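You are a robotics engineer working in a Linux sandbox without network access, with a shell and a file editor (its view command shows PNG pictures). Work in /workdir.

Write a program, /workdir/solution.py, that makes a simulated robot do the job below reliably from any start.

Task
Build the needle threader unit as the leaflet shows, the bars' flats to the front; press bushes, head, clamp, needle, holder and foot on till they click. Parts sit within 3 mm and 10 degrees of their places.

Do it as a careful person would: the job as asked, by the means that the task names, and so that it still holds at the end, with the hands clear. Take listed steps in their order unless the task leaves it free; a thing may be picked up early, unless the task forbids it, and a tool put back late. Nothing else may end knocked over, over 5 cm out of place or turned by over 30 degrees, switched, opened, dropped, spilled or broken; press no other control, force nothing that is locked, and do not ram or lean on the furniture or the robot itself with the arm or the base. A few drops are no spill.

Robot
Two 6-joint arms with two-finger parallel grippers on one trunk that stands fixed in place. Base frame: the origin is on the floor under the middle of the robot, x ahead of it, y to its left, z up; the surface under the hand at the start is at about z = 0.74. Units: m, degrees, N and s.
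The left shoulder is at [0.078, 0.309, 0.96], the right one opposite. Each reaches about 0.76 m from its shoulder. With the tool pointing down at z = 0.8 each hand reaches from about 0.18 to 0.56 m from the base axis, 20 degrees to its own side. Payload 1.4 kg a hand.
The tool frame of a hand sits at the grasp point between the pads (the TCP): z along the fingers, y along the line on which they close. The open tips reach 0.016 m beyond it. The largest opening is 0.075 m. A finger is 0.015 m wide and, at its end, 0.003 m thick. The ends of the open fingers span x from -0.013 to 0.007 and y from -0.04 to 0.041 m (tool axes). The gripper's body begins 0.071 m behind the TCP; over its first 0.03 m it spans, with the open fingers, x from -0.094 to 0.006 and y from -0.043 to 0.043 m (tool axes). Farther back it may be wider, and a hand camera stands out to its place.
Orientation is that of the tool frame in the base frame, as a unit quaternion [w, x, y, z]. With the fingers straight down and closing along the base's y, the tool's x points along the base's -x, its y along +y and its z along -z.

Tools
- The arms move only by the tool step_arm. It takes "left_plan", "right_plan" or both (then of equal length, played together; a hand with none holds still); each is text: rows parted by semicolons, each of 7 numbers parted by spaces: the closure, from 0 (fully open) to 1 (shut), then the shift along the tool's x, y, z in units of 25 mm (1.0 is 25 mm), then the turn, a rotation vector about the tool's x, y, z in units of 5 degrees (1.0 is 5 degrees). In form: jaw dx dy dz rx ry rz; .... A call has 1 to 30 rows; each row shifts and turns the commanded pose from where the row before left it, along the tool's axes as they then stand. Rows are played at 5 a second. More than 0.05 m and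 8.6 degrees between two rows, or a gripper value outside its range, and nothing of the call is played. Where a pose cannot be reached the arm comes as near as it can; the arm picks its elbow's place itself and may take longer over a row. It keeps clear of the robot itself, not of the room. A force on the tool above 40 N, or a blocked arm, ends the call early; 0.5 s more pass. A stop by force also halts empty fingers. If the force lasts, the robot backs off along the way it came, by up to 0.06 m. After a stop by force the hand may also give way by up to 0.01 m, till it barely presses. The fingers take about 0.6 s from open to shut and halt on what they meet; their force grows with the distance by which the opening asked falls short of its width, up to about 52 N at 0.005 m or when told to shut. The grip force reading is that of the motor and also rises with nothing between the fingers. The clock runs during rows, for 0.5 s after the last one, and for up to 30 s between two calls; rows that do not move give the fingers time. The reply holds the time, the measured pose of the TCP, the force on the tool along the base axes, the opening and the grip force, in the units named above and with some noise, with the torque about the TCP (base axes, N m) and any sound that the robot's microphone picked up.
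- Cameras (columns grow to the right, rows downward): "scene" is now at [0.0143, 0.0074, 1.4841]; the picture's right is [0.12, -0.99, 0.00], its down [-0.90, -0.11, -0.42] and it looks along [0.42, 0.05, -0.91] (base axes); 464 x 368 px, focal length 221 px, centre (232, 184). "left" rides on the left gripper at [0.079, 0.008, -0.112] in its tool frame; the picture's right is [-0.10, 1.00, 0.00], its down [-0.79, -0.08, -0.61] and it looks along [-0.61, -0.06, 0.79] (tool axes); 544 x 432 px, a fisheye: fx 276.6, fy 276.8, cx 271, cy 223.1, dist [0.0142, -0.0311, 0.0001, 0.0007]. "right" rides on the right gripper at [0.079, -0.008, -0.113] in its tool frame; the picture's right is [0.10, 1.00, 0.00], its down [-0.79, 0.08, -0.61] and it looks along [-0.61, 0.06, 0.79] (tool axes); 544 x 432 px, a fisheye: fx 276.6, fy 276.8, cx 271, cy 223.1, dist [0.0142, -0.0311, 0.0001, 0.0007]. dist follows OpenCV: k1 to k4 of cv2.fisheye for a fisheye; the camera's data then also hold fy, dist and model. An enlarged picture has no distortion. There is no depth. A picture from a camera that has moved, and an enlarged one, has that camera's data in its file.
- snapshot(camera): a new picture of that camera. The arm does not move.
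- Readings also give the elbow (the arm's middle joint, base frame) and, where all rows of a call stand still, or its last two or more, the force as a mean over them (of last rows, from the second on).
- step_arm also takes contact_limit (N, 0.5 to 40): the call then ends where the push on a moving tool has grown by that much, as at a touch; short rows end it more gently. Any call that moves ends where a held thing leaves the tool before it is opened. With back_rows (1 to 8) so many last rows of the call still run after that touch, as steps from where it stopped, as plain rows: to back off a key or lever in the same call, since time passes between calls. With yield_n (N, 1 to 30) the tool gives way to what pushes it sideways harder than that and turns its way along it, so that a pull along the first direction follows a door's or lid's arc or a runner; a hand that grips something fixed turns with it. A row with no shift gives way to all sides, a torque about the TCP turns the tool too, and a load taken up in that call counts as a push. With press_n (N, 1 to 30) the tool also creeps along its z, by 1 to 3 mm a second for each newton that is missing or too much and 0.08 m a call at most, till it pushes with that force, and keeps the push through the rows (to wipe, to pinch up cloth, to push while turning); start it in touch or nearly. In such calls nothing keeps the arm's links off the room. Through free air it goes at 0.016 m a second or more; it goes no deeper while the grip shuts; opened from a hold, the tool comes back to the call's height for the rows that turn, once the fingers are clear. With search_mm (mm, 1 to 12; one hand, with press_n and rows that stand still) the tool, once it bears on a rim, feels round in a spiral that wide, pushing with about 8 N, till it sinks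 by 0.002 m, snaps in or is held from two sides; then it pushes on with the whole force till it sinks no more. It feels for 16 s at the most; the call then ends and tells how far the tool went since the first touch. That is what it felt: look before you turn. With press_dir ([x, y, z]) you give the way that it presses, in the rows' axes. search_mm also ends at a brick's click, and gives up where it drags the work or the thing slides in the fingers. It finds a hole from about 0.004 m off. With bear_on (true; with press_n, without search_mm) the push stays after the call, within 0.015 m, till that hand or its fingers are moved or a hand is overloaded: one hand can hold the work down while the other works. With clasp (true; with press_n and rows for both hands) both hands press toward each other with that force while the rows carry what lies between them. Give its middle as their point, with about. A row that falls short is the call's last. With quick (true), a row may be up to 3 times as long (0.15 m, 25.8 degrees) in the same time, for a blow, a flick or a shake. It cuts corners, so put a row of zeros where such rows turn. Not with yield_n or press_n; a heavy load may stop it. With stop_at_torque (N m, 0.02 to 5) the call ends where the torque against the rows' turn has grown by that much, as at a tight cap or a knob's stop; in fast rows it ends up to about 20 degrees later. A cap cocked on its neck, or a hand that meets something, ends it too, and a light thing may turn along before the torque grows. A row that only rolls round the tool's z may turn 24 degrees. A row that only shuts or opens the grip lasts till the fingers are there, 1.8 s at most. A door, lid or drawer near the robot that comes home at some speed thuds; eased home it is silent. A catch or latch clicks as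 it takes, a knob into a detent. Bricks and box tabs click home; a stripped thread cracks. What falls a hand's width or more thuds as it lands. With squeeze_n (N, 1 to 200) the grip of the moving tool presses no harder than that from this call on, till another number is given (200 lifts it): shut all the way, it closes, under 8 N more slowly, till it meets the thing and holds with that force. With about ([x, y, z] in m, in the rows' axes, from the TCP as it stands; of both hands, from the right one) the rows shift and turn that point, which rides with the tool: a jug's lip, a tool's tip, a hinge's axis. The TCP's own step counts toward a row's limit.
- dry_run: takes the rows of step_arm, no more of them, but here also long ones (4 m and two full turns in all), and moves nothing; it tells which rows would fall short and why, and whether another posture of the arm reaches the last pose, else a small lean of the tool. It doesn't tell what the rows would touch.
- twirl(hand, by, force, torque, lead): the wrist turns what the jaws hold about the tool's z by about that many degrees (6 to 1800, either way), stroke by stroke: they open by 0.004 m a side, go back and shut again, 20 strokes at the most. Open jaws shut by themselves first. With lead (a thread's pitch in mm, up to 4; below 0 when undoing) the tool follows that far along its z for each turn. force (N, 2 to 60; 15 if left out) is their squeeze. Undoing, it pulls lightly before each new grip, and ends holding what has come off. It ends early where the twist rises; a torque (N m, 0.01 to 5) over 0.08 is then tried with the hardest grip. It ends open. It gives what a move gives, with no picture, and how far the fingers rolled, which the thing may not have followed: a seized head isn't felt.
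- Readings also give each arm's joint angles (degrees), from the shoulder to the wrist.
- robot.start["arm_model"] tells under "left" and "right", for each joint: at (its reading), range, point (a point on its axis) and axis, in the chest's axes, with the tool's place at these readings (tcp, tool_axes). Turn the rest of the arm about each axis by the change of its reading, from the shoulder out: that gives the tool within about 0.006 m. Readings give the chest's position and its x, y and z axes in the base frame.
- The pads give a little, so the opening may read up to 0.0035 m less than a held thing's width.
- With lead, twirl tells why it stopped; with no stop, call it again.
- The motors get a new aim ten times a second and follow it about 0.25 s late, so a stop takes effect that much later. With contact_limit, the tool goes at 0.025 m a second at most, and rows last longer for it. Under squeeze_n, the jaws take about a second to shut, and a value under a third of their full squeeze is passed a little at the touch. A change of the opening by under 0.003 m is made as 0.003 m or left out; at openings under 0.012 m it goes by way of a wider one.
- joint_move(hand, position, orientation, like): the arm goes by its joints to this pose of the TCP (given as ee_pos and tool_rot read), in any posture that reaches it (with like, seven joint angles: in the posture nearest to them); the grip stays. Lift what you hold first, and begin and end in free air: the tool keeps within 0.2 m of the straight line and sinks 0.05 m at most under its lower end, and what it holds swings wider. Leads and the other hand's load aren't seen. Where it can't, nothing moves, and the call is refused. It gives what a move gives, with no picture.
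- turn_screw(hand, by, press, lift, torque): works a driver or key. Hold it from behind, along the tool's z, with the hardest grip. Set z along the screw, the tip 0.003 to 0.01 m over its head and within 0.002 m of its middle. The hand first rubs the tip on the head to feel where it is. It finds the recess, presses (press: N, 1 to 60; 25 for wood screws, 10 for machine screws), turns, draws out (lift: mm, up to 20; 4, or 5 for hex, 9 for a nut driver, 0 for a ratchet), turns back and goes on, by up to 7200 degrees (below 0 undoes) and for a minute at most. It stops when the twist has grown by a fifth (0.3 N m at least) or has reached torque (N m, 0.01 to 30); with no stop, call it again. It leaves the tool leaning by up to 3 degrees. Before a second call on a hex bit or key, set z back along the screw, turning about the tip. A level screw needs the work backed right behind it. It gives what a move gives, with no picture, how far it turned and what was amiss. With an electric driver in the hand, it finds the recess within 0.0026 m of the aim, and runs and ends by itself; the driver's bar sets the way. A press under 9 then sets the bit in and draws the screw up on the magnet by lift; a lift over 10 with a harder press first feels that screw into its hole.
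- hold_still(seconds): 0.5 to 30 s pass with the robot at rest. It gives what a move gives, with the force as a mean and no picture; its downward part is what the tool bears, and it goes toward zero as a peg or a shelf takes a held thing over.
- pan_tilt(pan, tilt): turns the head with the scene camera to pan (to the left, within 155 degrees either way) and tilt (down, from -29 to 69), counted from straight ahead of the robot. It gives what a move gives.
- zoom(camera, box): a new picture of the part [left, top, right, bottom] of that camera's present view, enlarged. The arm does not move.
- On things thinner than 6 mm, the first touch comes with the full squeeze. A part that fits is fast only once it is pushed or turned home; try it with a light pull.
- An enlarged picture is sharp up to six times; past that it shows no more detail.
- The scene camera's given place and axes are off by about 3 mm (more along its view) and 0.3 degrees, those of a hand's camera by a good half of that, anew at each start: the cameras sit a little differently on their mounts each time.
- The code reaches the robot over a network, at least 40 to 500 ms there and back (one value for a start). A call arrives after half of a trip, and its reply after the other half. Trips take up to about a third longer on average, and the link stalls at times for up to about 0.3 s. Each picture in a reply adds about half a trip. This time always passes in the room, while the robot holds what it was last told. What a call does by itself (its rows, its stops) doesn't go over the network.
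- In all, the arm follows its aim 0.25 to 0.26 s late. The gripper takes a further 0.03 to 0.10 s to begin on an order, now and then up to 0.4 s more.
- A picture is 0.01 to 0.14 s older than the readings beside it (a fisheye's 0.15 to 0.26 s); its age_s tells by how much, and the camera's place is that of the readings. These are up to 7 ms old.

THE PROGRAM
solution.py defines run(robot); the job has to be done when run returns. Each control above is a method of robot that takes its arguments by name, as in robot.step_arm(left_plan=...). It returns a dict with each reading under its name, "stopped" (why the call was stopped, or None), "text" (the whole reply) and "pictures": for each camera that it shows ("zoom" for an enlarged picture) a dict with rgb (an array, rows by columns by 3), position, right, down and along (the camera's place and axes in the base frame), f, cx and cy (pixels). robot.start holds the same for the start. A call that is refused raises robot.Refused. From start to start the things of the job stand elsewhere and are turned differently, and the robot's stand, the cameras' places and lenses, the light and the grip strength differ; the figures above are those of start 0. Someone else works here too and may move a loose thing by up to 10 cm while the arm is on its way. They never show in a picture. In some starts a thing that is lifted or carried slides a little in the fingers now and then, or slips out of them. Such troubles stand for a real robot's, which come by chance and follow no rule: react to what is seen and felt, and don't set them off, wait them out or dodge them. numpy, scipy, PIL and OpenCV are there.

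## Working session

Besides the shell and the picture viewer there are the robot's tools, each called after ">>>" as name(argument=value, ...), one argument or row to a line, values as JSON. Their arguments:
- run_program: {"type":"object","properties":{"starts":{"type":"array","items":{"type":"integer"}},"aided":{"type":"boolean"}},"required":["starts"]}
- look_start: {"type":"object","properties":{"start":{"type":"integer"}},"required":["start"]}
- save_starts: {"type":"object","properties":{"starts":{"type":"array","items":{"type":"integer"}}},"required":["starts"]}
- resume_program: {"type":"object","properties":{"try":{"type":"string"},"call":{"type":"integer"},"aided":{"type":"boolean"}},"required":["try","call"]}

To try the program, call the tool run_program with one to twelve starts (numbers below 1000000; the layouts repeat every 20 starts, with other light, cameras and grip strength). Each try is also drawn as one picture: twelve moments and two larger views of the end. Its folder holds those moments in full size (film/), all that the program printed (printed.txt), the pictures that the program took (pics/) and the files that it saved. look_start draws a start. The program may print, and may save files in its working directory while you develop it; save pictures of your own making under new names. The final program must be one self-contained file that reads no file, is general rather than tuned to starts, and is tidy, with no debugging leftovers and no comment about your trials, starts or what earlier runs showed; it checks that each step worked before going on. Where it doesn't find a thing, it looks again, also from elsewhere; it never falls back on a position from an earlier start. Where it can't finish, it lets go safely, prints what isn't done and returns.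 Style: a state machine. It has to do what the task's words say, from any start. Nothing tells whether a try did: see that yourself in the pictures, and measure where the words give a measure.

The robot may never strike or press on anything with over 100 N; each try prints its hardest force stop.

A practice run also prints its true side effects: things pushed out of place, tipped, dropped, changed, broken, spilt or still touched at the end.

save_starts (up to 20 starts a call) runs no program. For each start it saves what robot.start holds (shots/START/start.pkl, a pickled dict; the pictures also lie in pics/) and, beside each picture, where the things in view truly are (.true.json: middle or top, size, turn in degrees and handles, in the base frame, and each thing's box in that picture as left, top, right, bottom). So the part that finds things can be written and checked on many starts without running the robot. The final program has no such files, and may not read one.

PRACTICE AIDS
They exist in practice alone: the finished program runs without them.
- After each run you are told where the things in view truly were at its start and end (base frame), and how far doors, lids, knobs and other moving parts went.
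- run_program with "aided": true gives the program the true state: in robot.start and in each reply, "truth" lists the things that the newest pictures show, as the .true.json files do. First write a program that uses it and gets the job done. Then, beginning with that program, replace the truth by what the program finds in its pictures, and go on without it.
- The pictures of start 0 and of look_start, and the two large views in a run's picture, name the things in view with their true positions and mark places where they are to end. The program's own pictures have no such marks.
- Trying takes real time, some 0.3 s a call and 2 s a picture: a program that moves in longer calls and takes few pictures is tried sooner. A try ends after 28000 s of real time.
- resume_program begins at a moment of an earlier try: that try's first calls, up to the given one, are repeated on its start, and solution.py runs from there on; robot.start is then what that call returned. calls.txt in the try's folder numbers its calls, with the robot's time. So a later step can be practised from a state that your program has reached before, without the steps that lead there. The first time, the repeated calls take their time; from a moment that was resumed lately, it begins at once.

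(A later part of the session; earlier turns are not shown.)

```bash
cd /workdir; ls; ls dev src; wc -l src/*.py; for d in runs/032_start*; do echo == $d; cat $d/result.txt 2>/dev/null | cut -c1-200 | head -40; done
```

```text
dev
pics
runs
shots
solution.py
src
start0
dev:
__pycache__
build.sh
bundle.py
ck.py
ed.py
errs.pkl
exp1.py
exp2.py
exp3.py
full.py
groups.pkl
harness.py
kin0.py
kin1.py
lags.py
ld.py
lib0.py
lib1.py
mont.py
needle1.py
ov.py
plantest.py
plays.py
plot.py
poses.pkl
presses.py
scans.py
setup.py
show.py
sl.py
spec.pkl
summ.py

src:
s1_geometry.py
s2_shapes.py
s3_model.py
s4_vision.py
s5_hand.py
s6_bench.py
s7_plan.py
s8_job.py
  118 src/s1_geometry.py
  180 src/s2_shapes.py
   94 src/s3_model.py
  254 src/s4_vision.py
  292 src/s5_hand.py
  212 src/s6_bench.py
  223 src/s7_plan.py
  425 src/s8_job.py
 1798 total
== runs/032_start104
yaw 90 right:
 B y-1.1 gap 0.8 F55 dz0.4 (2, 2.0, 772) open dy-0.1 (0, 2.0, 772)
 B y-0.4 gap 0.8 F55 dz-0.1 (1, 3.0, 772) open dy0.0 (0, 3.0, 772)
 B y-1.9 gap 0.5 F55 dz0.1 (1, 5.0, 772) open dy0.0 (0, 5.0, 772)
 B y1.0 gap 0.8 F55 dz0.2 (1, 5.0, 772) open dy-0.3 (0, 5.0, 772)
 B y-2.4 gap 0.8 F54 dz0.1 (1, 5.0, 772) open dy0.0 (1, 5.0, 772)
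 C y1.0 gap 0.8 F55 dz0.1 (1, 2.0, 772) open dy0.4 (0, 2.0, 772)
 C y-1.3 gap 0.8 F55 dz0.3 (1, 2.0, 772) open dy0.1 (0, 2.0, 772)
 A y-0.3 gap 0.8 F55 dz0.3 (1, 3.0, 772) open dy0.0 (0, 3.0, 772)
 A y0.3 gap 0.8 F55 dz0.2 (1, 4.0, 772) open dy0.0 (1, 4.0, 772)
 A y-1.5 gap 0.8 F55 dz0.1 (1, 6.0, 772) open dy0.2 (0, 6.0, 772)
 A y0.6 gap 0.8 F55 dz0.4 (1, 3.0, 772) open dy-0.1 (0, 3.0, 772)
 A y-2.9 gap 0.8 F55 dz0.1 (1, 4.0, 772) open dy-0.1 (0, 4.0, 772)
== runs/032_start124
yaw 0 right:
 B y-0.3 gap 0.7 F55 dz-0.1 (0, 1.0, 772) open dy0.0 (0, 1.0, 772)
 B y0.8 gap 0.7 F54 dz0.1 (0, 2.0, 772) open dy0.2 (0, 2.0, 772)
 B y-0.6 gap 0.7 F56 dz-0.0 (0, 4.0, 772) open dy0.5 (0, 4.0, 772)
 B y1.9 gap 0.7 F55 dz0.1 (0, -1.0, 772) open dy0.3 (0, -1.0, 772)
 B y-1.3 gap 0.7 F55 dz3.0 (1, -2.0, 773) open dy-0.3 (0, -2.0, 772)
 C y0.8 gap 0.7 F55 dz0.2 (0, -2.0, 772) open dy-0.6 (0, -2.0, 772)
 C y-1.1 gap 0.7 F55 dz0.9 (1, 2.0, 772) open dy0.2 (0, 2.0, 772)
 A y0.6 gap 0.7 F55 dz0.2 (0, 3.0, 772) open dy-0.0 (0, 3.0, 772)
 A y0.6 gap 0.7 F55 dz-0.2 (0, 4.0, 772) open dy-0.7 (0, 4.0, 772)
 A y-1.1 gap 0.7 F55 dz0.4 (0, -3.0, 773) open dy-0.1 (0, -3.0, 772)
 A y1.7 gap 0.7 F55 dz0.2 (1, -6.0, 772) open dy0.3 (0, -6.0, 772)
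 A y-1.3 gap 0.7 F55 dz-0.1 (0, -2.0, 772) open dy-0.6 (0, -2.0, 772)
== runs/032_start144
yaw 32 right:
 B y-0.3 gap 0.4 F55 dz1.6 (2, 0.0, 772) open dy0.7 (1, 0.0, 772)
 B y1.6 gap 0.4 F54 dz0.5 (1, 1.0, 772) open dy-0.1 (1, 1.0, 772)
 B y-0.6 gap 1.2 F55 dz0.3 (1, 5.0, 772) open dy0.1 (0, 5.0, 772)
 B y1.7 gap 0.4 F55 dz0.6 (2, 2.0, 772) open dy-0.0 (0, 2.0, 772)
 B y-1.3 gap 0.8 F55 dz0.3 (0, 4.0, 772) open dy1.1 (0, 4.0, 772)
 C y0.4 gap 0.8 F55 dz0.3 (0, 4.0, 772) open dy-0.5 (0, 4.0, 772)
 C y-1.3 gap 0.8 F55 dz0.6 (1, 4.0, 772) open dy0.1 (0, 4.0, 772)
 A y-0.1 gap 0.8 F55 dz0.3 (0, 4.0, 772) open dy0.0 (0, 4.0, 772)
 A y1.0 gap 0.8 F55 dz0.2 (2, 4.0, 772) open dy0.3 (0, 4.0, 772)
 A y-0.4 gap 0.8 F55 dz0.8 (1, 4.0, 772) open dy0.1 (0, 4.0, 772)
 A y2.0 gap 0.4 F55 dz0.6 (0, 1.0, 772) open dy-0.0 (0, 2.0, 772)
 A y-1.6 gap 0.8 F55 dz0.3 (0, 12.0, 772) open dy-0.2 (0, 12.0, 772)
== runs/032_start204
yaw 32 right:
 B y-0.1 gap 0.3 F55 dz-0.0 (0, 0.0, 772) open dy-0.2 (0, 1.0, 772)
 B y1.4 gap 0.3 F53 dz1.8 (1, -1.0, 772) open dy-0.7 (0, -1.0, 772)
 B y-0.7 gap 0.0 F38 dz2.1 (30, -8.0, 769) open dy4.3 (34, -10.0, 769)
== runs/032_start207
yaw 32 right:
 B y-0.0 gap 0.6 F53 dz0.2 (0, 0.0, 772) open dy-0.8 (0, 0.0, 772)
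 B y0.9 gap 0.6 F50 dz0.2 (0, 0.0, 772) open dy-0.2 (0, 0.0, 772)
 B y-0.6 gap 0.6 F51 dz0.1 (0, 1.0, 772) open dy0.4 (0, 1.0, 772)
 B y1.4 gap 0.6 F51 dz0.2 (1, 0.0, 772) open dy0.3 (0, 0.0, 772)
 B y-1.1 gap 0.3 F50 dz0.2 (1, 1.0, 772) open dy-0.5 (0, 1.0, 772)
 C y0.8 gap 0.3 F54 dz0.1 (1, 2.0, 772) open dy-0.1 (0, 2.0, 772)
 C y-0.7 gap 0.6 F53 dz0.1 (1, 5.0, 773) open dy0.3 (0, 4.0, 772)
 A y-0.3 gap 0.6 F53 dz0.1 (1, 5.0, 772) open dy-0.6 (0, 5.0, 772)
 A y0.6 gap 0.6 F54 dz0.0 (1, 4.0, 772) open dy-0.4 (0, 4.0, 772)
 A y-0.1 gap 0.6 F53 dz-0.0 (1, 4.0, 772) open dy0.4 (0, 4.0, 772)
 A y1.5 gap 0.3 F53 dz0.5 (1, 3.0, 772) open dy-1.0 (0, 3.0, 772)
 A y-1.7 gap 0.6 F52 dz0.1 (0, 4.0, 772) open dy-0.2 (0, 4.0, 772)
== runs/032_start224
yaw -90 left:
 B y0.5 gap 0.7 F56 dz-0.2 (0, 0.0, 772) open dy0.1 (0, 0.0, 772)
 B y0.6 gap 0.7 F55 dz-0.3 (0, 0.0, 772) open dy-0.6 (0, 0.0, 772)
 B y-1.0 gap 0.7 F55 dz0.1 (1, 0.0, 772) open dy-0.1 (0, 0.0, 772)
 B y1.5 gap 0.7 F55 dz-0.3 (0, 0.0, 772) open dy-0.3 (0, 0.0, 772)
 B y-2.0 gap 0.7 F55 dz-0.1 (2, 1.0, 772) open dy-0.2 (0, 1.0, 772)
 C y0.6 gap 0.7 F55 dz-0.3 (0, 2.0, 772) open dy0.5 (0, 2.0, 772)
 C y-0.7 gap 0.7 F55 dz-0.0 (1, 3.0, 772) open dy-0.1 (0, 3.0, 772)
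 A y-0.0 gap 0.7 F55 dz-0.2 (1, 4.0, 772) open dy0.0 (0, 4.0, 772)
 A y0.5 gap 0.9 F55 dz-0.0 (0, 5.0, 772) open dy-0.4 (0, 5.0, 772)
 A y-1.4 gap 0.5 F55 dz0.9 (1, 5.0, 772) open dy-0.8 (1, 5.0, 772)
 A y1.7 gap 0.5 F55 dz1.0 (1, 5.0, 772) open dy-0.6 (0, 4.0, 772)
 A y-2.6 gap 0.2 F53 dz0.8 (0, 4.0, 772) open dy-1.1 (0, 4.0, 772)
== runs/032_start227
yaw -90 left:
 B y0.4 gap 0.9 F53 dz-0.4 (1, 0.0, 772) open dy-0.8 (0, 0.0, 772)
 B y1.1 gap 0.9 F53 dz-0.2 (1, 0.0, 772) open dy-0.6 (0, 0.0, 772)
 B y-1.0 gap 0.9 F54 dz-0.4 (1, 1.0, 772) open dy-0.4 (0, 1.0, 772)
 B y1.6 gap 0.6 F53 dz-0.4 (1, 5.0, 772) open dy0.7 (0, 5.0, 772)
 B y-1.3 gap 0.6 F53 dz0.2 (1, 5.0, 772) open dy1.1 (0, 5.0, 772)
 C y1.0 gap 0.9 F16 dz-0.1 (1, 6.0, 772) open dy-0.4 (0, 6.0, 772)
 C y-1.8 gap 1.2 F10 dz-0.2 (1, 0.0, 772) open dy0.0 (0, 0.0, 772)
 A y-0.6 gap 0.9 F54 dz-0.1 (0, -1.0, 772) open dy-0.2 (0, -1.0, 772)
 A y0.8 gap 0.9 F53 dz-0.4 (0, -1.0, 772) open dy0.3 (0, -1.0, 772)
 A y-0.8 gap 0.3 F53 dz0.0 (1, 13.0, 772) open dy-0.6 (0, 13.0, 772)
 A y1.8 gap 0.6 F51 dz-0.6 (1, 7.0, 772) open dy1.1 (0, 7.0, 772)
 A y-2.1 gap 0.9 F52 dz-0.1 (0, 4.0, 772) open dy0.1 (0, 4.0, 772)
== runs/032_start244
yaw 0 right:
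 B y0.4 gap 0.7 F55 dz-0.1 (0, 0.0, 772) open dy-0.2 (0, 0.0, 772)
 B y1.2 gap 0.7 F55 dz1.0 (0, 1.0, 772) open dy-0.5 (0, 0.0, 772)
 B y-0.9 gap 0.7 F55 dz-0.2 (1, -5.0, 773) open dy0.1 (0, -5.0, 772)
 B y1.3 gap 0.7 F55 dz-0.2 (1, -3.0, 772) open dy0.5 (0, -3.0, 772)
 B y-0.7 gap 0.7 F55 dz0.2 (0, 2.0, 773) open dy-0.4 (0, 2.0, 772)
 C y1.4 gap 0.7 F55 dz-0.1 (0, 3.0, 772) open dy0.7 (0, 3.0, 772)
 C y-0.5 gap 0.7 F55 dz0.2 (1, 5.0, 772) open dy0.5 (0, 5.0, 772)
 A y0.3 gap 0.7 F54 dz-0.0 (1, 5.0, 772) open dy0.2 (0, 5.0, 772)
 A y1.0 gap 0.7 F55 dz-0.2 (0, 5.0, 772) open dy0.6 (0, 5.0, 772)
 A y-0.4 gap 0.7 F55 dz0.2 (1, 5.0, 772) open dy-0.5 (0, 5.0, 772)
 A y1.9 gap 0.7 F55 dz-0.0 (0, 4.0, 772) open dy-0.1 (0, 4.0, 772)
 A y-1.3 gap 0.4 F55 dz0.1 (2, -15.0, 773) open dy-0.3 (0, -15.0, 772)
== runs/032_start247
```

```bash
cd /workdir; cat dev/needle1.py; cat dev/full.py; cat dev/build.sh
```

```text
import sys,os; sys.path.insert(0,'/workdir/dev')
import harness
from ld import *
def run(robot):
    def patch(job):
        def trial(j):
            no=int(re.search(r'start(\d+)',os.getcwd()).group(1)) if re.search(r'start(\d+)',os.getcwd()) else int(robot.start['left_ee_pos'][0]*1e4)
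            k=no//20%3
            b=j.bench; part=j.part=b.named['needle']; part.grip[2]=10.4
            part.yaws=[(0,),(-32,32),(-90,90)][k]
            sp=Space(b.obstacles(part)); best=[]
            for h in j.hands:
                for y in part.yaws:
                    s=Station(h,part,part.world(),grip_pose(part,y,30),18)
                    if s.cost<np.inf: s.check(sp); best.append((s.cost,y,s))
            _,y,s=min(best,key=lambda t:t[0]); j.pick=j.place=s; hand=j.hand=s.hand
            j.go(hand,s.backed(s.tool),s.opening); j.look(hand); j.see_part()
            point=carry(inverse(s.grip),part.grip)
            def tr():
                v=harness.SPY.zoom(camera=hand.name,box=hand.lens.box_round(carry(part.world(),part.grip),110)); T=v['truth']
                if isinstance(T,dict): T=[t for x in T.values() for t in (x if isinstance(x,list) else [x])]
                t=[t for t in T if t['name']=='machine needle']
                return (t[0].get('tilt',0),t[0]['yaw']+90,round(t[0]['centre'][2]*1000)) if t else None
            hand.slide(s.backed(s.tool,14)); hand.settle(s.backed(s.tool,14),point,2*np.eye(3),4); hand.slide(s.tool,3)
            out=f'yaw {y} {hand.name}:'
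            for mode,off in [('B',0),('B',1),('B',-1),('B',1.8),('B',-1.8),('C',1),('C',-1),('A',0),('A',1),('A',-1),('A',1.8),('A',-1.8)]:
                goal=s.tool@pose((0,off,0))
                for a in range(2): hand.settle(goal,point,s.slack()); j.see_part()
                T0=hand.tool.local; e=(inverse(s.tool)@T0)[1,3]
                if mode=='B': hand.closure=1-0.3/75; hand.play([hand.aim]*6,squeeze_n=200)
                else: hand.grip(200 if mode=='A' else 7)
                g,F=hand.gap,harness.SPY.last[hand.name+'_grip_force']; dz=hand.tool.local[2,3]-T0[2,3]; t1=tr(); T1=hand.tool.local
                hand.open_to(16); dy=(inverse(T1)@hand.tool.local)[1,3]; t2=tr()
                out+=f'\n {mode} y{e:.1f} gap {g:.1f} F{F:.0f} dz{dz:.1f} {t1} open dy{dy:.1f} {t2}'
                if not t2 or (t2[0] or 0)>9 or abs(dy)>2.5: break
            open('result.txt','w').write(out+'\n')
        Job.choose=trial
    harness.main(robot,patch=patch)
import sys; sys.path.insert(0,'/workdir/dev')
import harness
def run(robot):
    harness.main(robot)
#!/bin/sh
cat /workdir/src/s[0-9]*.py > /workdir/solution.py
```

```bash
cd /workdir; cat src/s1_geometry.py src/s3_model.py; wc -c src/*.py
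```

```text
import re
from itertools import islice, product

import numpy as np
import cv2
from scipy.linalg import block_diag
from scipy.spatial import ConvexHull
from scipy.spatial.transform import Rotation

DEG = np.pi / 180
UP = np.array([0.0, 0.0, 1.0])


# ---------------------------------------------------------------- poses (mm, radians)

def pose(place=(0, 0, 0), axes=None):
    result = np.eye(4)
    result[:3, 3] = place
    if axes is not None:
        result[:3, :3] = axes
    return result


def turn(vector):
    return cv2.Rodrigues(np.array(vector, float))[0]


def inverse(T):
    return pose(-T[:3, :3].T @ T[:3, 3], T[:3, :3].T)


def carry(T, points):
    return np.asarray(points, float) @ T[:3, :3].T + T[:3, 3]


def stepped(T, step):
    """T shifted by step[:3] and turned by step[3:], both in its own axes."""
    return T @ pose(step[:3], turn(step[3:]))


def step_between(A, B):
    D = inverse(A) @ B
    return np.r_[D[:3, 3], Rotation.from_matrix(D[:3, :3]).as_rotvec()]


def raised(T, height):
    return pose(UP * height) @ T


def unit(v):
    return v / np.maximum(np.linalg.norm(v, axis=-1, keepdims=True), 1e-9)


def spread(shift, degrees):
    """Covariance of a pose from the standard deviations of its shift and its turn."""
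    return np.diag(np.r_[np.ones(3) * shift, np.ones(3) * degrees * DEG] ** 2)


# ---------------------------------------------------------------- arm kinematics (side: +1 left, -1 right)

JOINT_RANGE = np.array([[-148, 173], [-88, 118], [38, 175], [-88, 88], [2, 178], [-118, 118]]) * DEG
UPPER_ARM, FOREARM, FOREARM_BEND = 264.0, np.hypot(245, 60), np.arctan2(60, 245)


def about(axis, angle):
    return turn(np.eye(3)[axis] * angle)


def tool_axes(yaw, lean):
    """Fingers down, then leaning forward by lean, then swung about the vertical by yaw (degrees)."""
    return about(2, yaw * DEG) @ about(1, np.pi - lean * DEG)


def joint_frames(side, q):
    """The point and the axis of each joint, and the tool's pose."""
    swing = about(2, q[0])
    out, across = swing[:, 0], swing[:, 1]
    elbow_angle, wrist_angle = q[1] + q[2] - FOREARM_BEND, q[1] + q[2] + q[3] - np.pi / 2
    base = np.array([60.0, 300 * side, 960])
    shoulder = base + 20 * out
    elbow = shoulder + UPPER_ARM * (np.sin(q[1]) * out + np.cos(q[1]) * UP)
    wrist = elbow + FOREARM * (np.sin(elbow_angle) * out + np.cos(elbow_angle) * UP)
    link = swing @ about(1, wrist_angle)
    centre = wrist + 74 * link[:, 0]
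    axes = link @ about(2, np.pi / 2 - q[4]) @ about(0, q[5]) @ about(1, np.pi / 2)
    return (np.array([base, shoulder, elbow, wrist, centre, centre]), np.array([UP, across, across, across, -link[:, 2], axes[:, 2]]),
            pose(centre + axes @ [44, 0, 166.3], axes))


def forward(side, q):
    return joint_frames(side, q)[2]


def jacobian(side, q):
    """Shift and turn of the tool, in base axes, for each joint's turn."""
    points, axes, tool = joint_frames(side, q)
    return np.r_[np.cross(axes, tool[:3, 3] - points).T, axes.T]


def joints(side, T):
    """The joint angles for a tool pose, or None where the arm is too short."""
    centre = carry(T, [-44, 0, -166.3]) - [60, 300 * side, 960]
    swing = np.arctan2(centre[1], centre[0])
    M = about(2, -swing) @ T[:3, :3] @ about(1, -np.pi / 2)
    wrist_angle = np.arctan2(-M[2, 0], M[0, 0])
    out, up = np.hypot(*centre[:2]) - 20 - 74 * np.cos(wrist_angle), centre[2] + 74 * np.sin(wrist_angle)
    cosine = (out ** 2 + up ** 2 - UPPER_ARM ** 2 - FOREARM ** 2) / (2 * UPPER_ARM * FOREARM)
    if abs(cosine) > 1:
        return None
    bend = np.arccos(cosine)
    shoulder = np.arctan2(out, up) - np.arctan2(FOREARM * np.sin(bend), UPPER_ARM + FOREARM * cosine)
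    elbow = bend + FOREARM_BEND
    return np.array([swing, shoulder, elbow, wrist_angle - shoulder - elbow + np.pi / 2, np.arccos(M[1, 0]), np.arctan2(-M[1, 2], M[1, 1])])


def joint_margin(q):
    """How far, in degrees, the joints stay from their stops; q may be None for a pose beyond reach."""
    return -99.0 if q is None else min((q - JOINT_RANGE[:, 0]).min(), (JOINT_RANGE[:, 1] - q).min()) / DEG


# ---------------------------------------------------------------- the kit (mm; x to the rear, y to the left, z up)

TABLE = -13.0
BOARD_HEIGHT = 753.0


def make_shapes():
    return dict(
        mat=Shape(box(-170, 120, -305, 305, -3, 0.2)),
        room=Shape(box(-500, 500, -900, 900, -40, TABLE), box(-175, 125, -310, 310, TABLE, -1), beam(215, -40, 20, 335, -40, 280, 560, 30)),
        frame=Shape(box(-55, 55, -75, 75, 0.2, 14, 6, 0, 1),
                    box(-21, 34, -32, 42, 14.2, 26, 4, 0, 0.5), box(-21, 34, -32, 42, 26, 35, 4, 0, 0.5),
                    box(31, 42, -32, 42, 14.2, 96, 1, 0, 0.8), box(12, 31, 36, 42, 35, 86.5, 0.5),
                    box(-21, 40, -32, 42, 86.5, 96, 4, 0, 0.8), rod(-8, 32, 4, 96, 130, 0, 0.8),
                    hole(-2, -12, 11.8, 96, 1, 12), hole(17, -12, 11.8, 96, 1, 12), hole(-8, 16, 5.5, 96, 1, 12),
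                    hole(-2, -12, 7.75, 35, 1.1, 12, 2.7), hole(17, -12, 7.75, 35, 1.1, 12, 2.7), hole(-8, 16, 5.5, 35, 1, 12, 1.95),
                    rod(24, 12, 6.8, 96, 96.7), rod(24, 34, 6.8, 96, 96.7)),
        stands=Shape(rod(0, -135, 11, 0.2, 8.2), rod(0, -200, 13, 0.2, 8.2), rod(0, -265, 11, 0.2, 8.2), rod(70, 200, 10.5, 0.2, 8.2), rod(0, 225, 9, 0.2, 8.2),
                     rod(-60, -135, 11, 0.2, 8.2), rod(-60, -200, 13, 0.2, 8.2), rod(-60, -265, 13, 0.2, 8.2), rod(-60, 135, 9.2, 0.2, 8.2),
                     rod(0, 135, 9.2, 0.2, 8.2), rod(0, 151, 9, 0.2, 8.2), box(-4, 4, 161, 169, 0.2, 8.2), box(-64, -56, 143, 149, 0.2, 9),
                     box(57, 83, 122, 148, 0.2, 24.2, 3, 0, 0.9), box(57, 83, -148, -122, 0.2, 24.2, 3, 0, 0.9), box(57, 83, -213, -187, 0.2, 24.2, 3, 0, 0.9),
                     box(-129, -111, -144, -126, 0.2, 8.2, 3, 0, 0.8),
                     box(-133, -107, 122, 148, 0.2, 12.2, 3, 0, 0.8), hole(-120, 135, 12.5, 12.2, 0.9, 12),
                     box(-133, -107, 172, 198, 0.2, 12.2, 3, 0, 0.8), hole(-120, 185, 12.5, 12.2, 0.9, 12)),
        bush=Shape(rod(0, 0, 11.1, 0, 9, 0.6), rod(0, 0, 16, 9, 17, 0.4, 0.4), hole(0, 0, 7.35, 17, 1.25)),
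        shaft=Shape(rod(0, 0, 4.8, 0, 109, 0.5, 0.3, 12, 1.6), rod(0, 0, 3.5, 109, 117.6, 0, 0.5, 12, 1.1)),
        needle_bar=Shape(rod(0, 0, 7, 0, 122, 0.6, 0.4, 12, 2.4), rod(0, 0, 5.2, 122, 130.5, 0, 0.6, 12, 1.7)),
        presser_bar=Shape(rod(0, 0, 7, 0, 156, 0.6, 0.4, 12, 2.4), rod(0, 0, 5.2, 156, 164.5, 0, 0.6, 12, 1.7)),
        oil_ring=Shape(rod(0, 0, 14, 0, 7, 0.6, 0.7), hole(0, 0, 7.5, 7, 0.8)),
        presser_collar=Shape(rod(0, 0, 14, 0, 8, 0.4, 0.4), hole(0, 0, 7.4, 8, 0.8)),
        stop_collar=Shape(rod(0, 0, 11, 0, 8, 0.4, 0.4), hole(0, 0, 5.2, 8, 0.8)),
        presser_spring=Shape(coil(11.3, 1.2, 0.6, 33.4, 9.5, 0.5)),
        return_spring=Shape(coil(8.85, 0.9, 0.5, 21.5, 7.5, 0.5)),
        lever=Shape(box(-6.3, 6.3, -6.5, 21.5, 0, 8, 6, 0.4, 0.5), box(-6, 6, 20.5, 36, 0, 9.8, 1.3, 1, 1), hole(0, 0, 5.55, 8, 0.6, 12), hole(0, 16, 5, 8, 0.6, 12)),
        head=Shape(rod(0, 0, 8.8, 0, 11.9, 0.3, 0.3), box(-3.4, 2.9, 3.6, 15, 0.9, 12, 0.8, 0.7, 0.7), box(-1.3, 1.4, -13.2, -4, 1.4, 8.2),
                   beam(-0.6, -12, 4.6, 12.8, -19.8, 4.6, 2.6, 6.4), box(7.5, 13.4, -22.4, -17.7, 8, 11.8), box(-4.4, -2.6, -12.3, -7.1, 5, 10.8)),
        clamp=Shape(box(-5, 5, -6.5, 6.5, 0, 9, 1.3, 0.3, 0.3), box(-5, 5, -6.5, 6.5, 9, 17.9, 1.3, 0, 0.3), hole(0, 0, 2.4, 17.9, 1.6, 8),
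                    pin(0, 12.9, 4, -13.4, -6.5), pin(0, 12.9, 7.1, -18.5, -13.4)),
        needle=Shape(rod(0, 0, 2, 0, 12.7, 0.2, 0.3), rod(0, 0, 1, 12.7, 37.7, 0, 0.4)),
        holder=Shape(box(-6, 6, -6, 6, 0, 9, 1, 0.4, 0), box(-12.9, 5.9, -6, 6, 9, 14, 0.7, 0.4, 0.5), rod(-7.5, 0, 6, 14, 19.5, 0, 0.6, 12, 2),
                     box(5.8, 9.5, -2, 2, 4, 13, 0.5, 0.4, 0.4)),
        foot=Shape(box(-5.5, 5.5, -5.9, 5.9, 0, 7, 1), box(-6.7, 10.7, -7.8, 7.8, 7, 8.7), box(-15.9, -6.6, 2.5, 7.8, 7, 8.7), box(-15.9, -6.6, -7.8, -2.5, 7, 8.7),
                   beam(-15.5, 5.15, 8, -21.1, 5.15, 4.8, 5.2, 2), beam(-15.5, -5.15, 8, -21.1, -5.15, 4.8, 5.2, 2)),
    )


class Part(Body):
    """A part of the unit and how it is handled.

    home and seat: where its origin, the foot of its axis, is on the board and in the frame
    onto: what carries it; entry: the height of its origin when the two first meet
    grip: where the fingers' lowest corner goes; width: what they then hold
    yaws: the directions from which it may be gripped, or None for a round part
    lift: the rise that frees it from its stand; press: the push (N) that sends it home with a click, if any
    """

    def __init__(self, name, home, seat, onto, entry, grip, width, yaws=None, lift=18, press=0):
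        super().__init__(name, np.eye(4))
        self.home, self.seat, self.onto, self.gate = home, pose(seat), onto, entry - seat[2]
        self.grip, self.width, self.yaws, self.lift, self.press = np.array(grip, float), width, yaws, lift, press
        self.faint = 'spring' in name       # its coils are hard to tell apart in a picture
        self.proof = 0.12 if self.faint else 0.25       # the share of its edges that must show
        self.squeeze = 20 if self.faint or name == 'oil ring' else 200
        self.known, self.done, self.failures = False, False, []

    def put(self, parent, local):
        """Takes the part to be on its stand, where its place is well known, or, with no parent, to lie loose."""
        self.parent, self.local, self.known = parent, local, True
        self.cov = spread([0.15, 0.15, 0.05], 0.5) if parent else lying_spread(local, 3, 8)


def make_parts():
    """The parts in the leaflet's order."""
    bar, square, across = range(-32, 33, 8), (0,), (-90, 90)
    return [
        Part('rear bush', None, (17, -12, 87), 'frame', 96, (0, 0, 10.6), 16, press=27),
        Part('front bush', None, (-2, -12, 87), 'frame', 96, (0, 0, 10.6), 16, press=27),
        Part('presser bar', (70, -200, 0.2), (17, -12, 26), 'frame', 104, (0, 0, 90), 7, bar, lift=34),
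        Part('needle bar', (70, -135, 0.2), (-2, -12, 26), 'frame', 104, (0, 0, 86), 7, bar, lift=34),
        Part('shaft', (70, 135, 0.2), (-8, 16, 26), 'frame', 96, (0, 0, 92), 4.8, bar, lift=34),
        Part('presser spring', (0, -200, 8.2), (17, -12, 104), 'presser bar', 190.5, (0, 0, 16), 12.5, lift=30),
        Part('return spring', (70, 200, 8.2), (-8, 16, 96), 'shaft', 143.5, (0, 0, 8), 9.8, lift=25),
        Part('oil ring', (0, -135, 8.2), (-2, -12, 104), 'needle bar', 156.5, (0, 0, 1.3), 14),
        Part('lever', (0, 135, 8.2), (-8, 16, 118), 'shaft', 143.5, (0, 14.75, -1), 42.5, square),
        Part('presser collar', (0, -265, 8.2), (17, -12, 138), 'presser bar', 190.5, (0, 0, 1.3), 14),
        Part('stop collar', (0, 225, 8.2), (-8, 16, 126), 'shaft', 143.5, (0, 0, 1.6), 11),
        Part('head', (-60, 135, 8.2), (-8, 16, 135), 'shaft', 143.5, (0, 0, 2), 8.8, across, press=23),
        Part('clamp', (-60, -135, 8.2), (-2, -12, 148), 'needle bar', 156.5, (0, -6, 6), 25, square, press=23),
        Part('needle', (-120, -135, 0.2), (-2, -12, 158.3), 'clamp', 166, (0, 0, 9.2), 2, (*bar, *across), press=17),
        Part('holder', (-60, -200, 8.2), (17, -12, 182), 'presser bar', 190.5, (0, 0, 2), 12, square, press=23),
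        Part('foot', (-60, -265, 8.2), (9.5, -12, 196), 'holder', 201.5, (0, 0, 1.6), 15.6, square, press=23),
    ]
 4115 src/s1_geometry.py
 9126 src/s2_shapes.py
 7345 src/s3_model.py
14744 src/s4_vision.py
15311 src/s5_hand.py
12109 src/s6_bench.py
13105 src/s7_plan.py
19821 src/s8_job.py
95676 total
```

```bash
cd /workdir; cat src/s5_hand.py
```

```text
# ---------------------------------------------------------------- the hands

OPENING = 75.0
STIFFNESS = np.array([80, 80, 80, 10, 10, 10]) * 1000.0         # N mm per radian
LAG = np.array([[0.48, 1.45, 0.85, 1.15, 1.25, 0.8], [0.48, 1.85, 1.35, 1.2, 1.25, 0.9]]) * DEG    # how far a sliding joint trails its aim, each way
TUG = np.array([[0.7, 1.8, 1.55, 1.75, 1.5, 1.15], [0.7, 2.3, 1.7, 1.8, 1.5, 1.1]]) * DEG        # the tug of one row that just breaks it loose
SCATTER = np.array([0.08, 0.13, 0.13, 0.14, 0.1, 0.08]) * DEG     # how much the step that follows a tug varies
BACKLASH = np.array([0.1, 0, 0, 0, 0.06, 0.03]) * DEG
FLEX = 0.04                                                      # the share of a motor's pull that shows in its reading alone
FINGER_SECTIONS = ((15.5, -3.6, 6.2, 0, 3), (4.4, -15, 6.3, 0, 4.9), (-11.7, -32, 6.3, 0.4, 7.7), (-52, -75, 7, 2.7, 23.8), (-68, -88, 7, 2.7, 24))


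def drag(q):
    """How the joints' friction compares with the usual: the shoulder's grows with its load."""
    return 1 + np.eye(6)[1] * 0.75 * (np.sin(q[1]) - 0.45)


def finger_shape(sign):
    rings = [[(x, sign * y, z) for x, y in ((back, inner), (front, inner), (front, outer), (back, outer))]
             for z, back, front, inner, outer in FINGER_SECTIONS]
    return Shape(Solid(rings[:3]), Solid(rings[2:]))


def palm_shape(side):
    """The gripper's body, the wrist and the camera on its stalk."""
    return Shape(box(-96, 8, -46, 46, -105, -69), box(-83, 0, -39, 39, -215, -105),
                 box(62, 96, 7 * side - 16, 7 * side + 16, -134, -100), beam(-10, 7 * side, -170, 79, 7 * side, -122, 20, 20))


class ArmErrors:
    """A Kalman filter for how the hand's true pose differs from the one that the motors report.

    Its state: joint offsets, joint sag, a twist of the tool, a shift of the base, and a
    remainder that fades as the hand moves on.
    """

    REMAINDER = spread(1.2, 0.3)

    def __init__(self, side):
        self.side, self.state, self.last = side, np.zeros(30), None
        self.cov = block_diag(np.eye(6) * (1.5 * DEG) ** 2, np.eye(6) * (0.7 * DEG) ** 2, spread(6, 3), spread(4, 0.3), self.REMAINDER)

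    def fade(self, T):
        step = np.full(6, np.inf) if self.last is None else step_between(self.last, T)
        return np.exp(-np.linalg.norm(step[:3]) / 400 - np.linalg.norm(step[3:]) / 1.5)

    def true_pose(self, q):
        offsets, sag, twist, base, remainder = self.state.reshape(5, 6)
        bent = forward(self.side, q + offsets + sag * jacobian(self.side, q)[2] / 400)
        return stepped(stepped(np.eye(4), base) @ bent, twist + remainder * self.fade(forward(self.side, q)))

    def joints_for(self, T):
        """The readings at which the hand truly has this pose, or None beyond its reach."""
        read = T
        for _ in range(3):
            q = joints(self.side, read)
            if q is None:
                return None
            read = read @ inverse(self.true_pose(q)) @ T
        return joints(self.side, read)

    def doubt(self):
        """Allows for a knock: the board may have slid, or the arm have shifted in its play."""
        self.cov[18:, 18:] += block_diag(spread([8, 8, 0.5], [0.05, 0.05, 1]), spread(3, 0.7))

    def predict(self, q):
        """Carries the filter to these readings; gives the covariance of the hand's pose."""
        T, J = forward(self.side, q), jacobian(self.side, q)
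        fade, self.last = self.fade(T), T
        scale = np.r_[np.ones(24), np.full(6, fade)]
        self.state, self.cov = self.state * scale, self.cov * np.outer(scale, scale)
        back = block_diag(T[:3, :3].T, T[:3, :3].T)
        play = back @ J * (0.6 * BACKLASH + 0.025 * DEG)
        self.cov[24:, 24:] += (1 - fade ** 2) * self.REMAINDER + spread(0.15, 0.05) + play @ play.T
        base = np.block([[np.eye(3), np.cross(np.eye(3), T[:3, 3]).T], [np.zeros((3, 3)), np.eye(3)]])
        self.rates = np.c_[back @ J, back @ J * J[2] / 400, np.eye(6), back @ base, np.eye(6)]
        return self.rates @ self.cov @ self.rates.T

    def correct(self, q, seen, cov):
        """Takes in the pose and covariance that a fit made of the predicted ones."""
        before = self.rates @ self.cov @ self.rates.T
        gain = self.cov @ self.rates.T @ np.linalg.inv(before)
        for _ in range(3):
            self.state = self.state + gain @ step_between(self.true_pose(q), seen)
        self.cov = self.cov - gain @ (before - cov) @ gain.T


class Interrupted(Exception):
    """A call to the robot ended before its last row."""


class Hand:
    """One arm, steered in joint angles, with its gripper and camera."""

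    def __init__(self, robot, name):
        self.robot, self.name, self.side = robot, name, 1 if name == 'left' else -1
        self.errors = ArmErrors(self.side)
        self.tool = Body(name, np.eye(4), None, palm_shape(self.side))
        self.fingers = [Body('finger', np.eye(4), self.tool, finger_shape(sign)) for sign in (1, -1)]
        self.screens = self.fingers + [Body('palm', np.eye(4), self.tool, Shape(box(-100, 12, -52, 52, -105, -66)))]
        self.rest = joints(self.side, pose((250, 520 * self.side, 1000), tool_axes(45 * self.side, 10)))
        self.lag, self.tug = LAG.copy(), TUG.copy()
        self.closure, self.aim = 0.0, None
        self.clicks = 0     # push fits heard going home, less those heard coming out
        self.take(robot.start)
        self.mount = inverse(forward(self.side, self.q)) @ camera_pose(robot.start['pictures'][name])
        self.camera = Body('camera', self.mount, self.tool)
        self.lens = View(robot.start['pictures'][name], self.camera)

    # readings

    def take(self, reply):
        """Takes in a reply; the joint angles are coarse, so the tool's position refines them."""
        self.posture = reply[self.name + '_joint angles']
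        mirror = np.array([1, 0, 0, 0, 1, 1]) * (self.side > 0)
        angles = (np.delete(self.posture, 2) * (1 - 2 * mirror) + 180 * mirror * np.eye(6)[4]) * DEG
        J, miss = jacobian(self.side, angles)[:3], np.array(reply[self.name + '_ee_pos']) * 1000 - forward(self.side, angles)[:3, 3]
        self.locate(angles + J.T @ np.linalg.solve(J @ J.T + np.eye(3) * 150 ** 2, miss))
        self.gap = reply[self.name + '_finger_gap'] * 1000
        sounds = ''.join(re.findall('heard:.*', reply.get('text', '')))
        self.clicks += len(re.findall('click|snap', sounds)) - sounds.count('pop')
        self.force = np.array(reply.get(self.name + '_mean force', reply[self.name + '_force']))
        self.fingers[0].local, self.fingers[1].local = pose((0, self.gap / 2, 0)), pose((0, -self.gap / 2, 0))

    def locate(self, reading):
        """Takes in the angles that the motors report; with no aim known, the aim is taken to be there."""
        self.aim = reading if self.aim is None else self.aim
        pull = self.aim - reading
        self.q = reading - FLEX * pull - BACKLASH * np.clip(pull / (0.35 * LAG[0]), -1, 1)
        self.tool.local = self.errors.true_pose(self.q)
        self.misread = inverse(self.tool.local) @ forward(self.side, reading)

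    def margin(self, T):
        """How far, in degrees, the joints stay from their stops when the hand has this pose."""
        return joint_margin(joints(self.side, T @ self.misread))

    def view(self, box=None):
        """A new picture, whole or enlarged."""
        if box is None:
            picture = self.robot.snapshot(camera=self.name)['pictures'][self.name]
        else:
            picture = self.robot.zoom(camera=self.name, box=box)['pictures']['zoom']
        self.locate(joints(self.side, camera_pose(picture) @ inverse(self.mount)))
        return View(picture, self.camera)

    def calibrate(self):
        """Finds how the camera sits on its mount from the outlines of the fingers."""
        self.camera.cov = spread([1.5, 1.5, 3], 0.17)
        for gap in (45, 14):
            self.open_to(gap)
            self.wait(0.5)
            fit = Fit([self.view([172, 160, 372, 360])], self.fingers, self.fingers, [self.camera])
            fit.solve()
            self.camera.cov = fit.cov + spread(0.1, 0.01)

    # calls

    def play(self, aims, **options):
        """Sends one row for each of the joint aims."""
        rows = []
        for aim in aims:
            aim = np.clip(aim, JOINT_RANGE[:, 0] + DEG, JOINT_RANGE[:, 1] - DEG)
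            step = step_between(forward(self.side, self.aim), forward(self.side, aim))
            count = int(max(np.linalg.norm(step[:3]) / 40, np.linalg.norm(step[3:]) / (6.5 * DEG))) + 1
            poses = [forward(self.side, q) for q in np.linspace(self.aim, aim, count + 1)]
            rows += [step_between(*pair) / np.repeat([25, 5 * DEG], 3) for pair in zip(poses, poses[1:])]
            self.aim = aim
        astray = False
        for first in range(0, len(rows), 30):
            plan = '; '.join(' '.join(f'{value:.5f}' for value in (self.closure, *row)) for row in rows[first:first + 30])
            reply = self.robot.step_arm(**{self.name + '_plan': plan}, **options)
            self.aim = None if reply['stopped'] else self.aim
            self.take(reply)
            if reply['stopped']:
                self.wait(0.5)
                self.jump(self.q)
                raise Interrupted(reply['stopped'])
            astray |= 'out of reach' in reply['text']
        if astray:
            self.jump(self.q)

    def wait(self, seconds):
        self.take(self.robot.hold_still(seconds=seconds))

    def jump(self, q):
        """Goes to these joint angles by the robot's own path, which also settles where its aim is."""
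        T = forward(self.side, q)
        x, y, z, w = Rotation.from_matrix(T[:3, :3]).as_quat()
        reply = self.robot.joint_move(hand=self.name, position=list(T[:3, 3] / 1000), orientation=[w, x, y, z], like=list(self.posture))
        self.aim = q
        self.take(reply)

    def open_to(self, gap):
        self.closure = float(np.clip(1 - gap / OPENING, 0, 1))
        self.play([self.aim] * 3)

    def grip(self, force):
        self.closure = 1.0
        self.play([self.aim] * 7, squeeze_n=force)

    # motions

    def lead(self, change, q):
        """How far ahead the joints must aim to make this change."""
        return np.where(change > 0, *self.lag) * drag(q) * np.clip(change / (0.3 * DEG), -1, 1)

    def leg(self, start, end, pace):
        """Aims that ease the joints from start to end, at about pace mm a row."""
        step = step_between(forward(self.side, start), forward(self.side, end))
        count = int(max(np.linalg.norm(step[:3]), 250 * np.abs(end - start).max()) / pace) + 2
        shares = np.linspace(0, 1, count + 1)
        lead = self.lead(end - start, end)
        return [start + 0.8 * self.lead(end - start, start)] + [start + lead + (end - start) * (s + s * s * (3 - 2 * s)) / 2 for s in shares[1:]] + [end + lead]

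    def learn(self, change, end):
        """Corrects the lags by how far short of its end a free motion stopped."""
        for row, sign in enumerate((1, -1)):
            self.lag[row] = np.clip(self.lag[row] + 0.45 * sign * (end - self.q) * (sign * change > 0.4 * DEG), 0.4 * LAG[row], 1.8 * LAG[row])

    def travel(self, path, pace=20):
        """Follows the path and comes to rest at its end."""
        starts = [self.q] + path[:-1]
        aims = [aim for start, end in zip(starts, path) for aim in self.leg(start, end, pace)]
        self.play(aims + [aims[-1], path[-1] + 0.3 * (aims[-1] - path[-1])])
        self.learn(path[-1] - starts[-1], path[-1])

    def slide(self, goal, pace=5, free=True):
        """Goes to the goal in a straight line."""
        start = self.tool.local
        step = step_between(start, goal)
        count = int(max(np.linalg.norm(step[:3]), 200 * np.linalg.norm(step[3:])) / pace) + 2
        path = [self.errors.joints_for(stepped(start, step * share)) for share in np.linspace(0, 1, count + 1)]
        if any(q is None for q in path):
            raise Interrupted('out of reach')
        leads = self.lead(np.diff(path, axis=0) * count, path[-1])
        aims = [path[0] + 0.8 * leads[0], *(path[1:] + leads)]
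        self.play(aims + [aims[-1], aims[-1], path[-1] + 0.3 * leads[-1]])
        if free:
            self.learn(path[-1] - path[0], path[-1])

    def miss(self, goal, point):
        """What the hand lacks of the goal at a point (tool axes), and how each joint moves it there."""
        T, J = self.tool.local, jacobian(self.side, self.q)
        J[:3] += np.cross(J[3:].T, T[:3, :3] @ point).T
        return np.r_[carry(goal, point) - carry(T, point), T[:3, :3] @ step_between(T, goal)[3:]], J

    def jerk(self, change):
        """The offsets of the aims, for one row, that shift the joints by this little."""
        return np.sign(change) * np.where(change > 0, *self.tug) * drag(self.q) + change / 0.85

    def nudge(self, change):
        """Shifts the joints a little by a short tug, and learns from the outcome how hard to tug."""
        base = self.q
        self.play([base + self.jerk(change), base + change, base + change])
        if np.abs(self.q - base - change).max() > 2.5 * DEG:
            return self.jump(self.q)
        short = (change - self.q + base) * np.sign(change)
        more = np.where(short > 0.75 * np.abs(change), 0.3 * DEG + 0.5 * short, 0.6 * short)
        self.tug = np.clip(self.tug + np.array([change > 0, change < 0]) * more, 0.5 * TUG, 2 * TUG)

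    def settle(self, goal, point, slack, twist=2.5):
        """Nudges a point of the hand to where the goal has it; gives how far it was off, counted in slacks.

        The columns of slack span the error that may stay; twist is the turn about the vertical that may stay, in degrees.
        """
        scale = block_diag(np.linalg.inv(slack), np.diag(1 / (np.array([1.4, 1.4, twist]) * DEG)))
        first = np.linalg.norm(scale @ self.miss(goal, point)[0])
        for attempt in range(14):
            wanted, rates = (scale @ term for term in self.miss(goal, point))
            choices = []
            for subset in range(1, 64):
                used = rates * (subset >> np.arange(6) & 1)
                change = np.linalg.lstsq(used, wanted, rcond=None)[0]
                noise = np.linalg.norm(used, axis=0) * (SCATTER + 0.1 * np.abs(change))
                choices.append((np.sum((used @ change - wanted) ** 2) + 0.5 * noise @ noise, change * (np.abs(change) > 0.05 * DEG)))
            left, change = min(choices, key=lambda choice: choice[0])
            if wanted @ wanted < max(1 + attempt / 10, left + 0.2) or not change.any():
                break
            self.nudge(change * min(0.9, 1.5 * DEG / np.abs(change).max()))
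        return first

    def wiggle(self, radius):
        """Stirs the fingertips round a small square with the wrist, while the aims' push goes on."""
        base = self.aim
        steps = [self.jerk(np.eye(6)[joint] * sign * radius / lever) for sign in (1, -1, 0.3) for joint, lever in ((3, 240), (4, 180))]
        self.play([aim for step in steps for aim in (base + step, base)] + [base])

    def pushing(self, point, force):
        """The offsets of the joints' aims that make a point of the hand push straight down."""
        return -force * self.miss(self.tool.local, point)[1][2] / STIFFNESS
```

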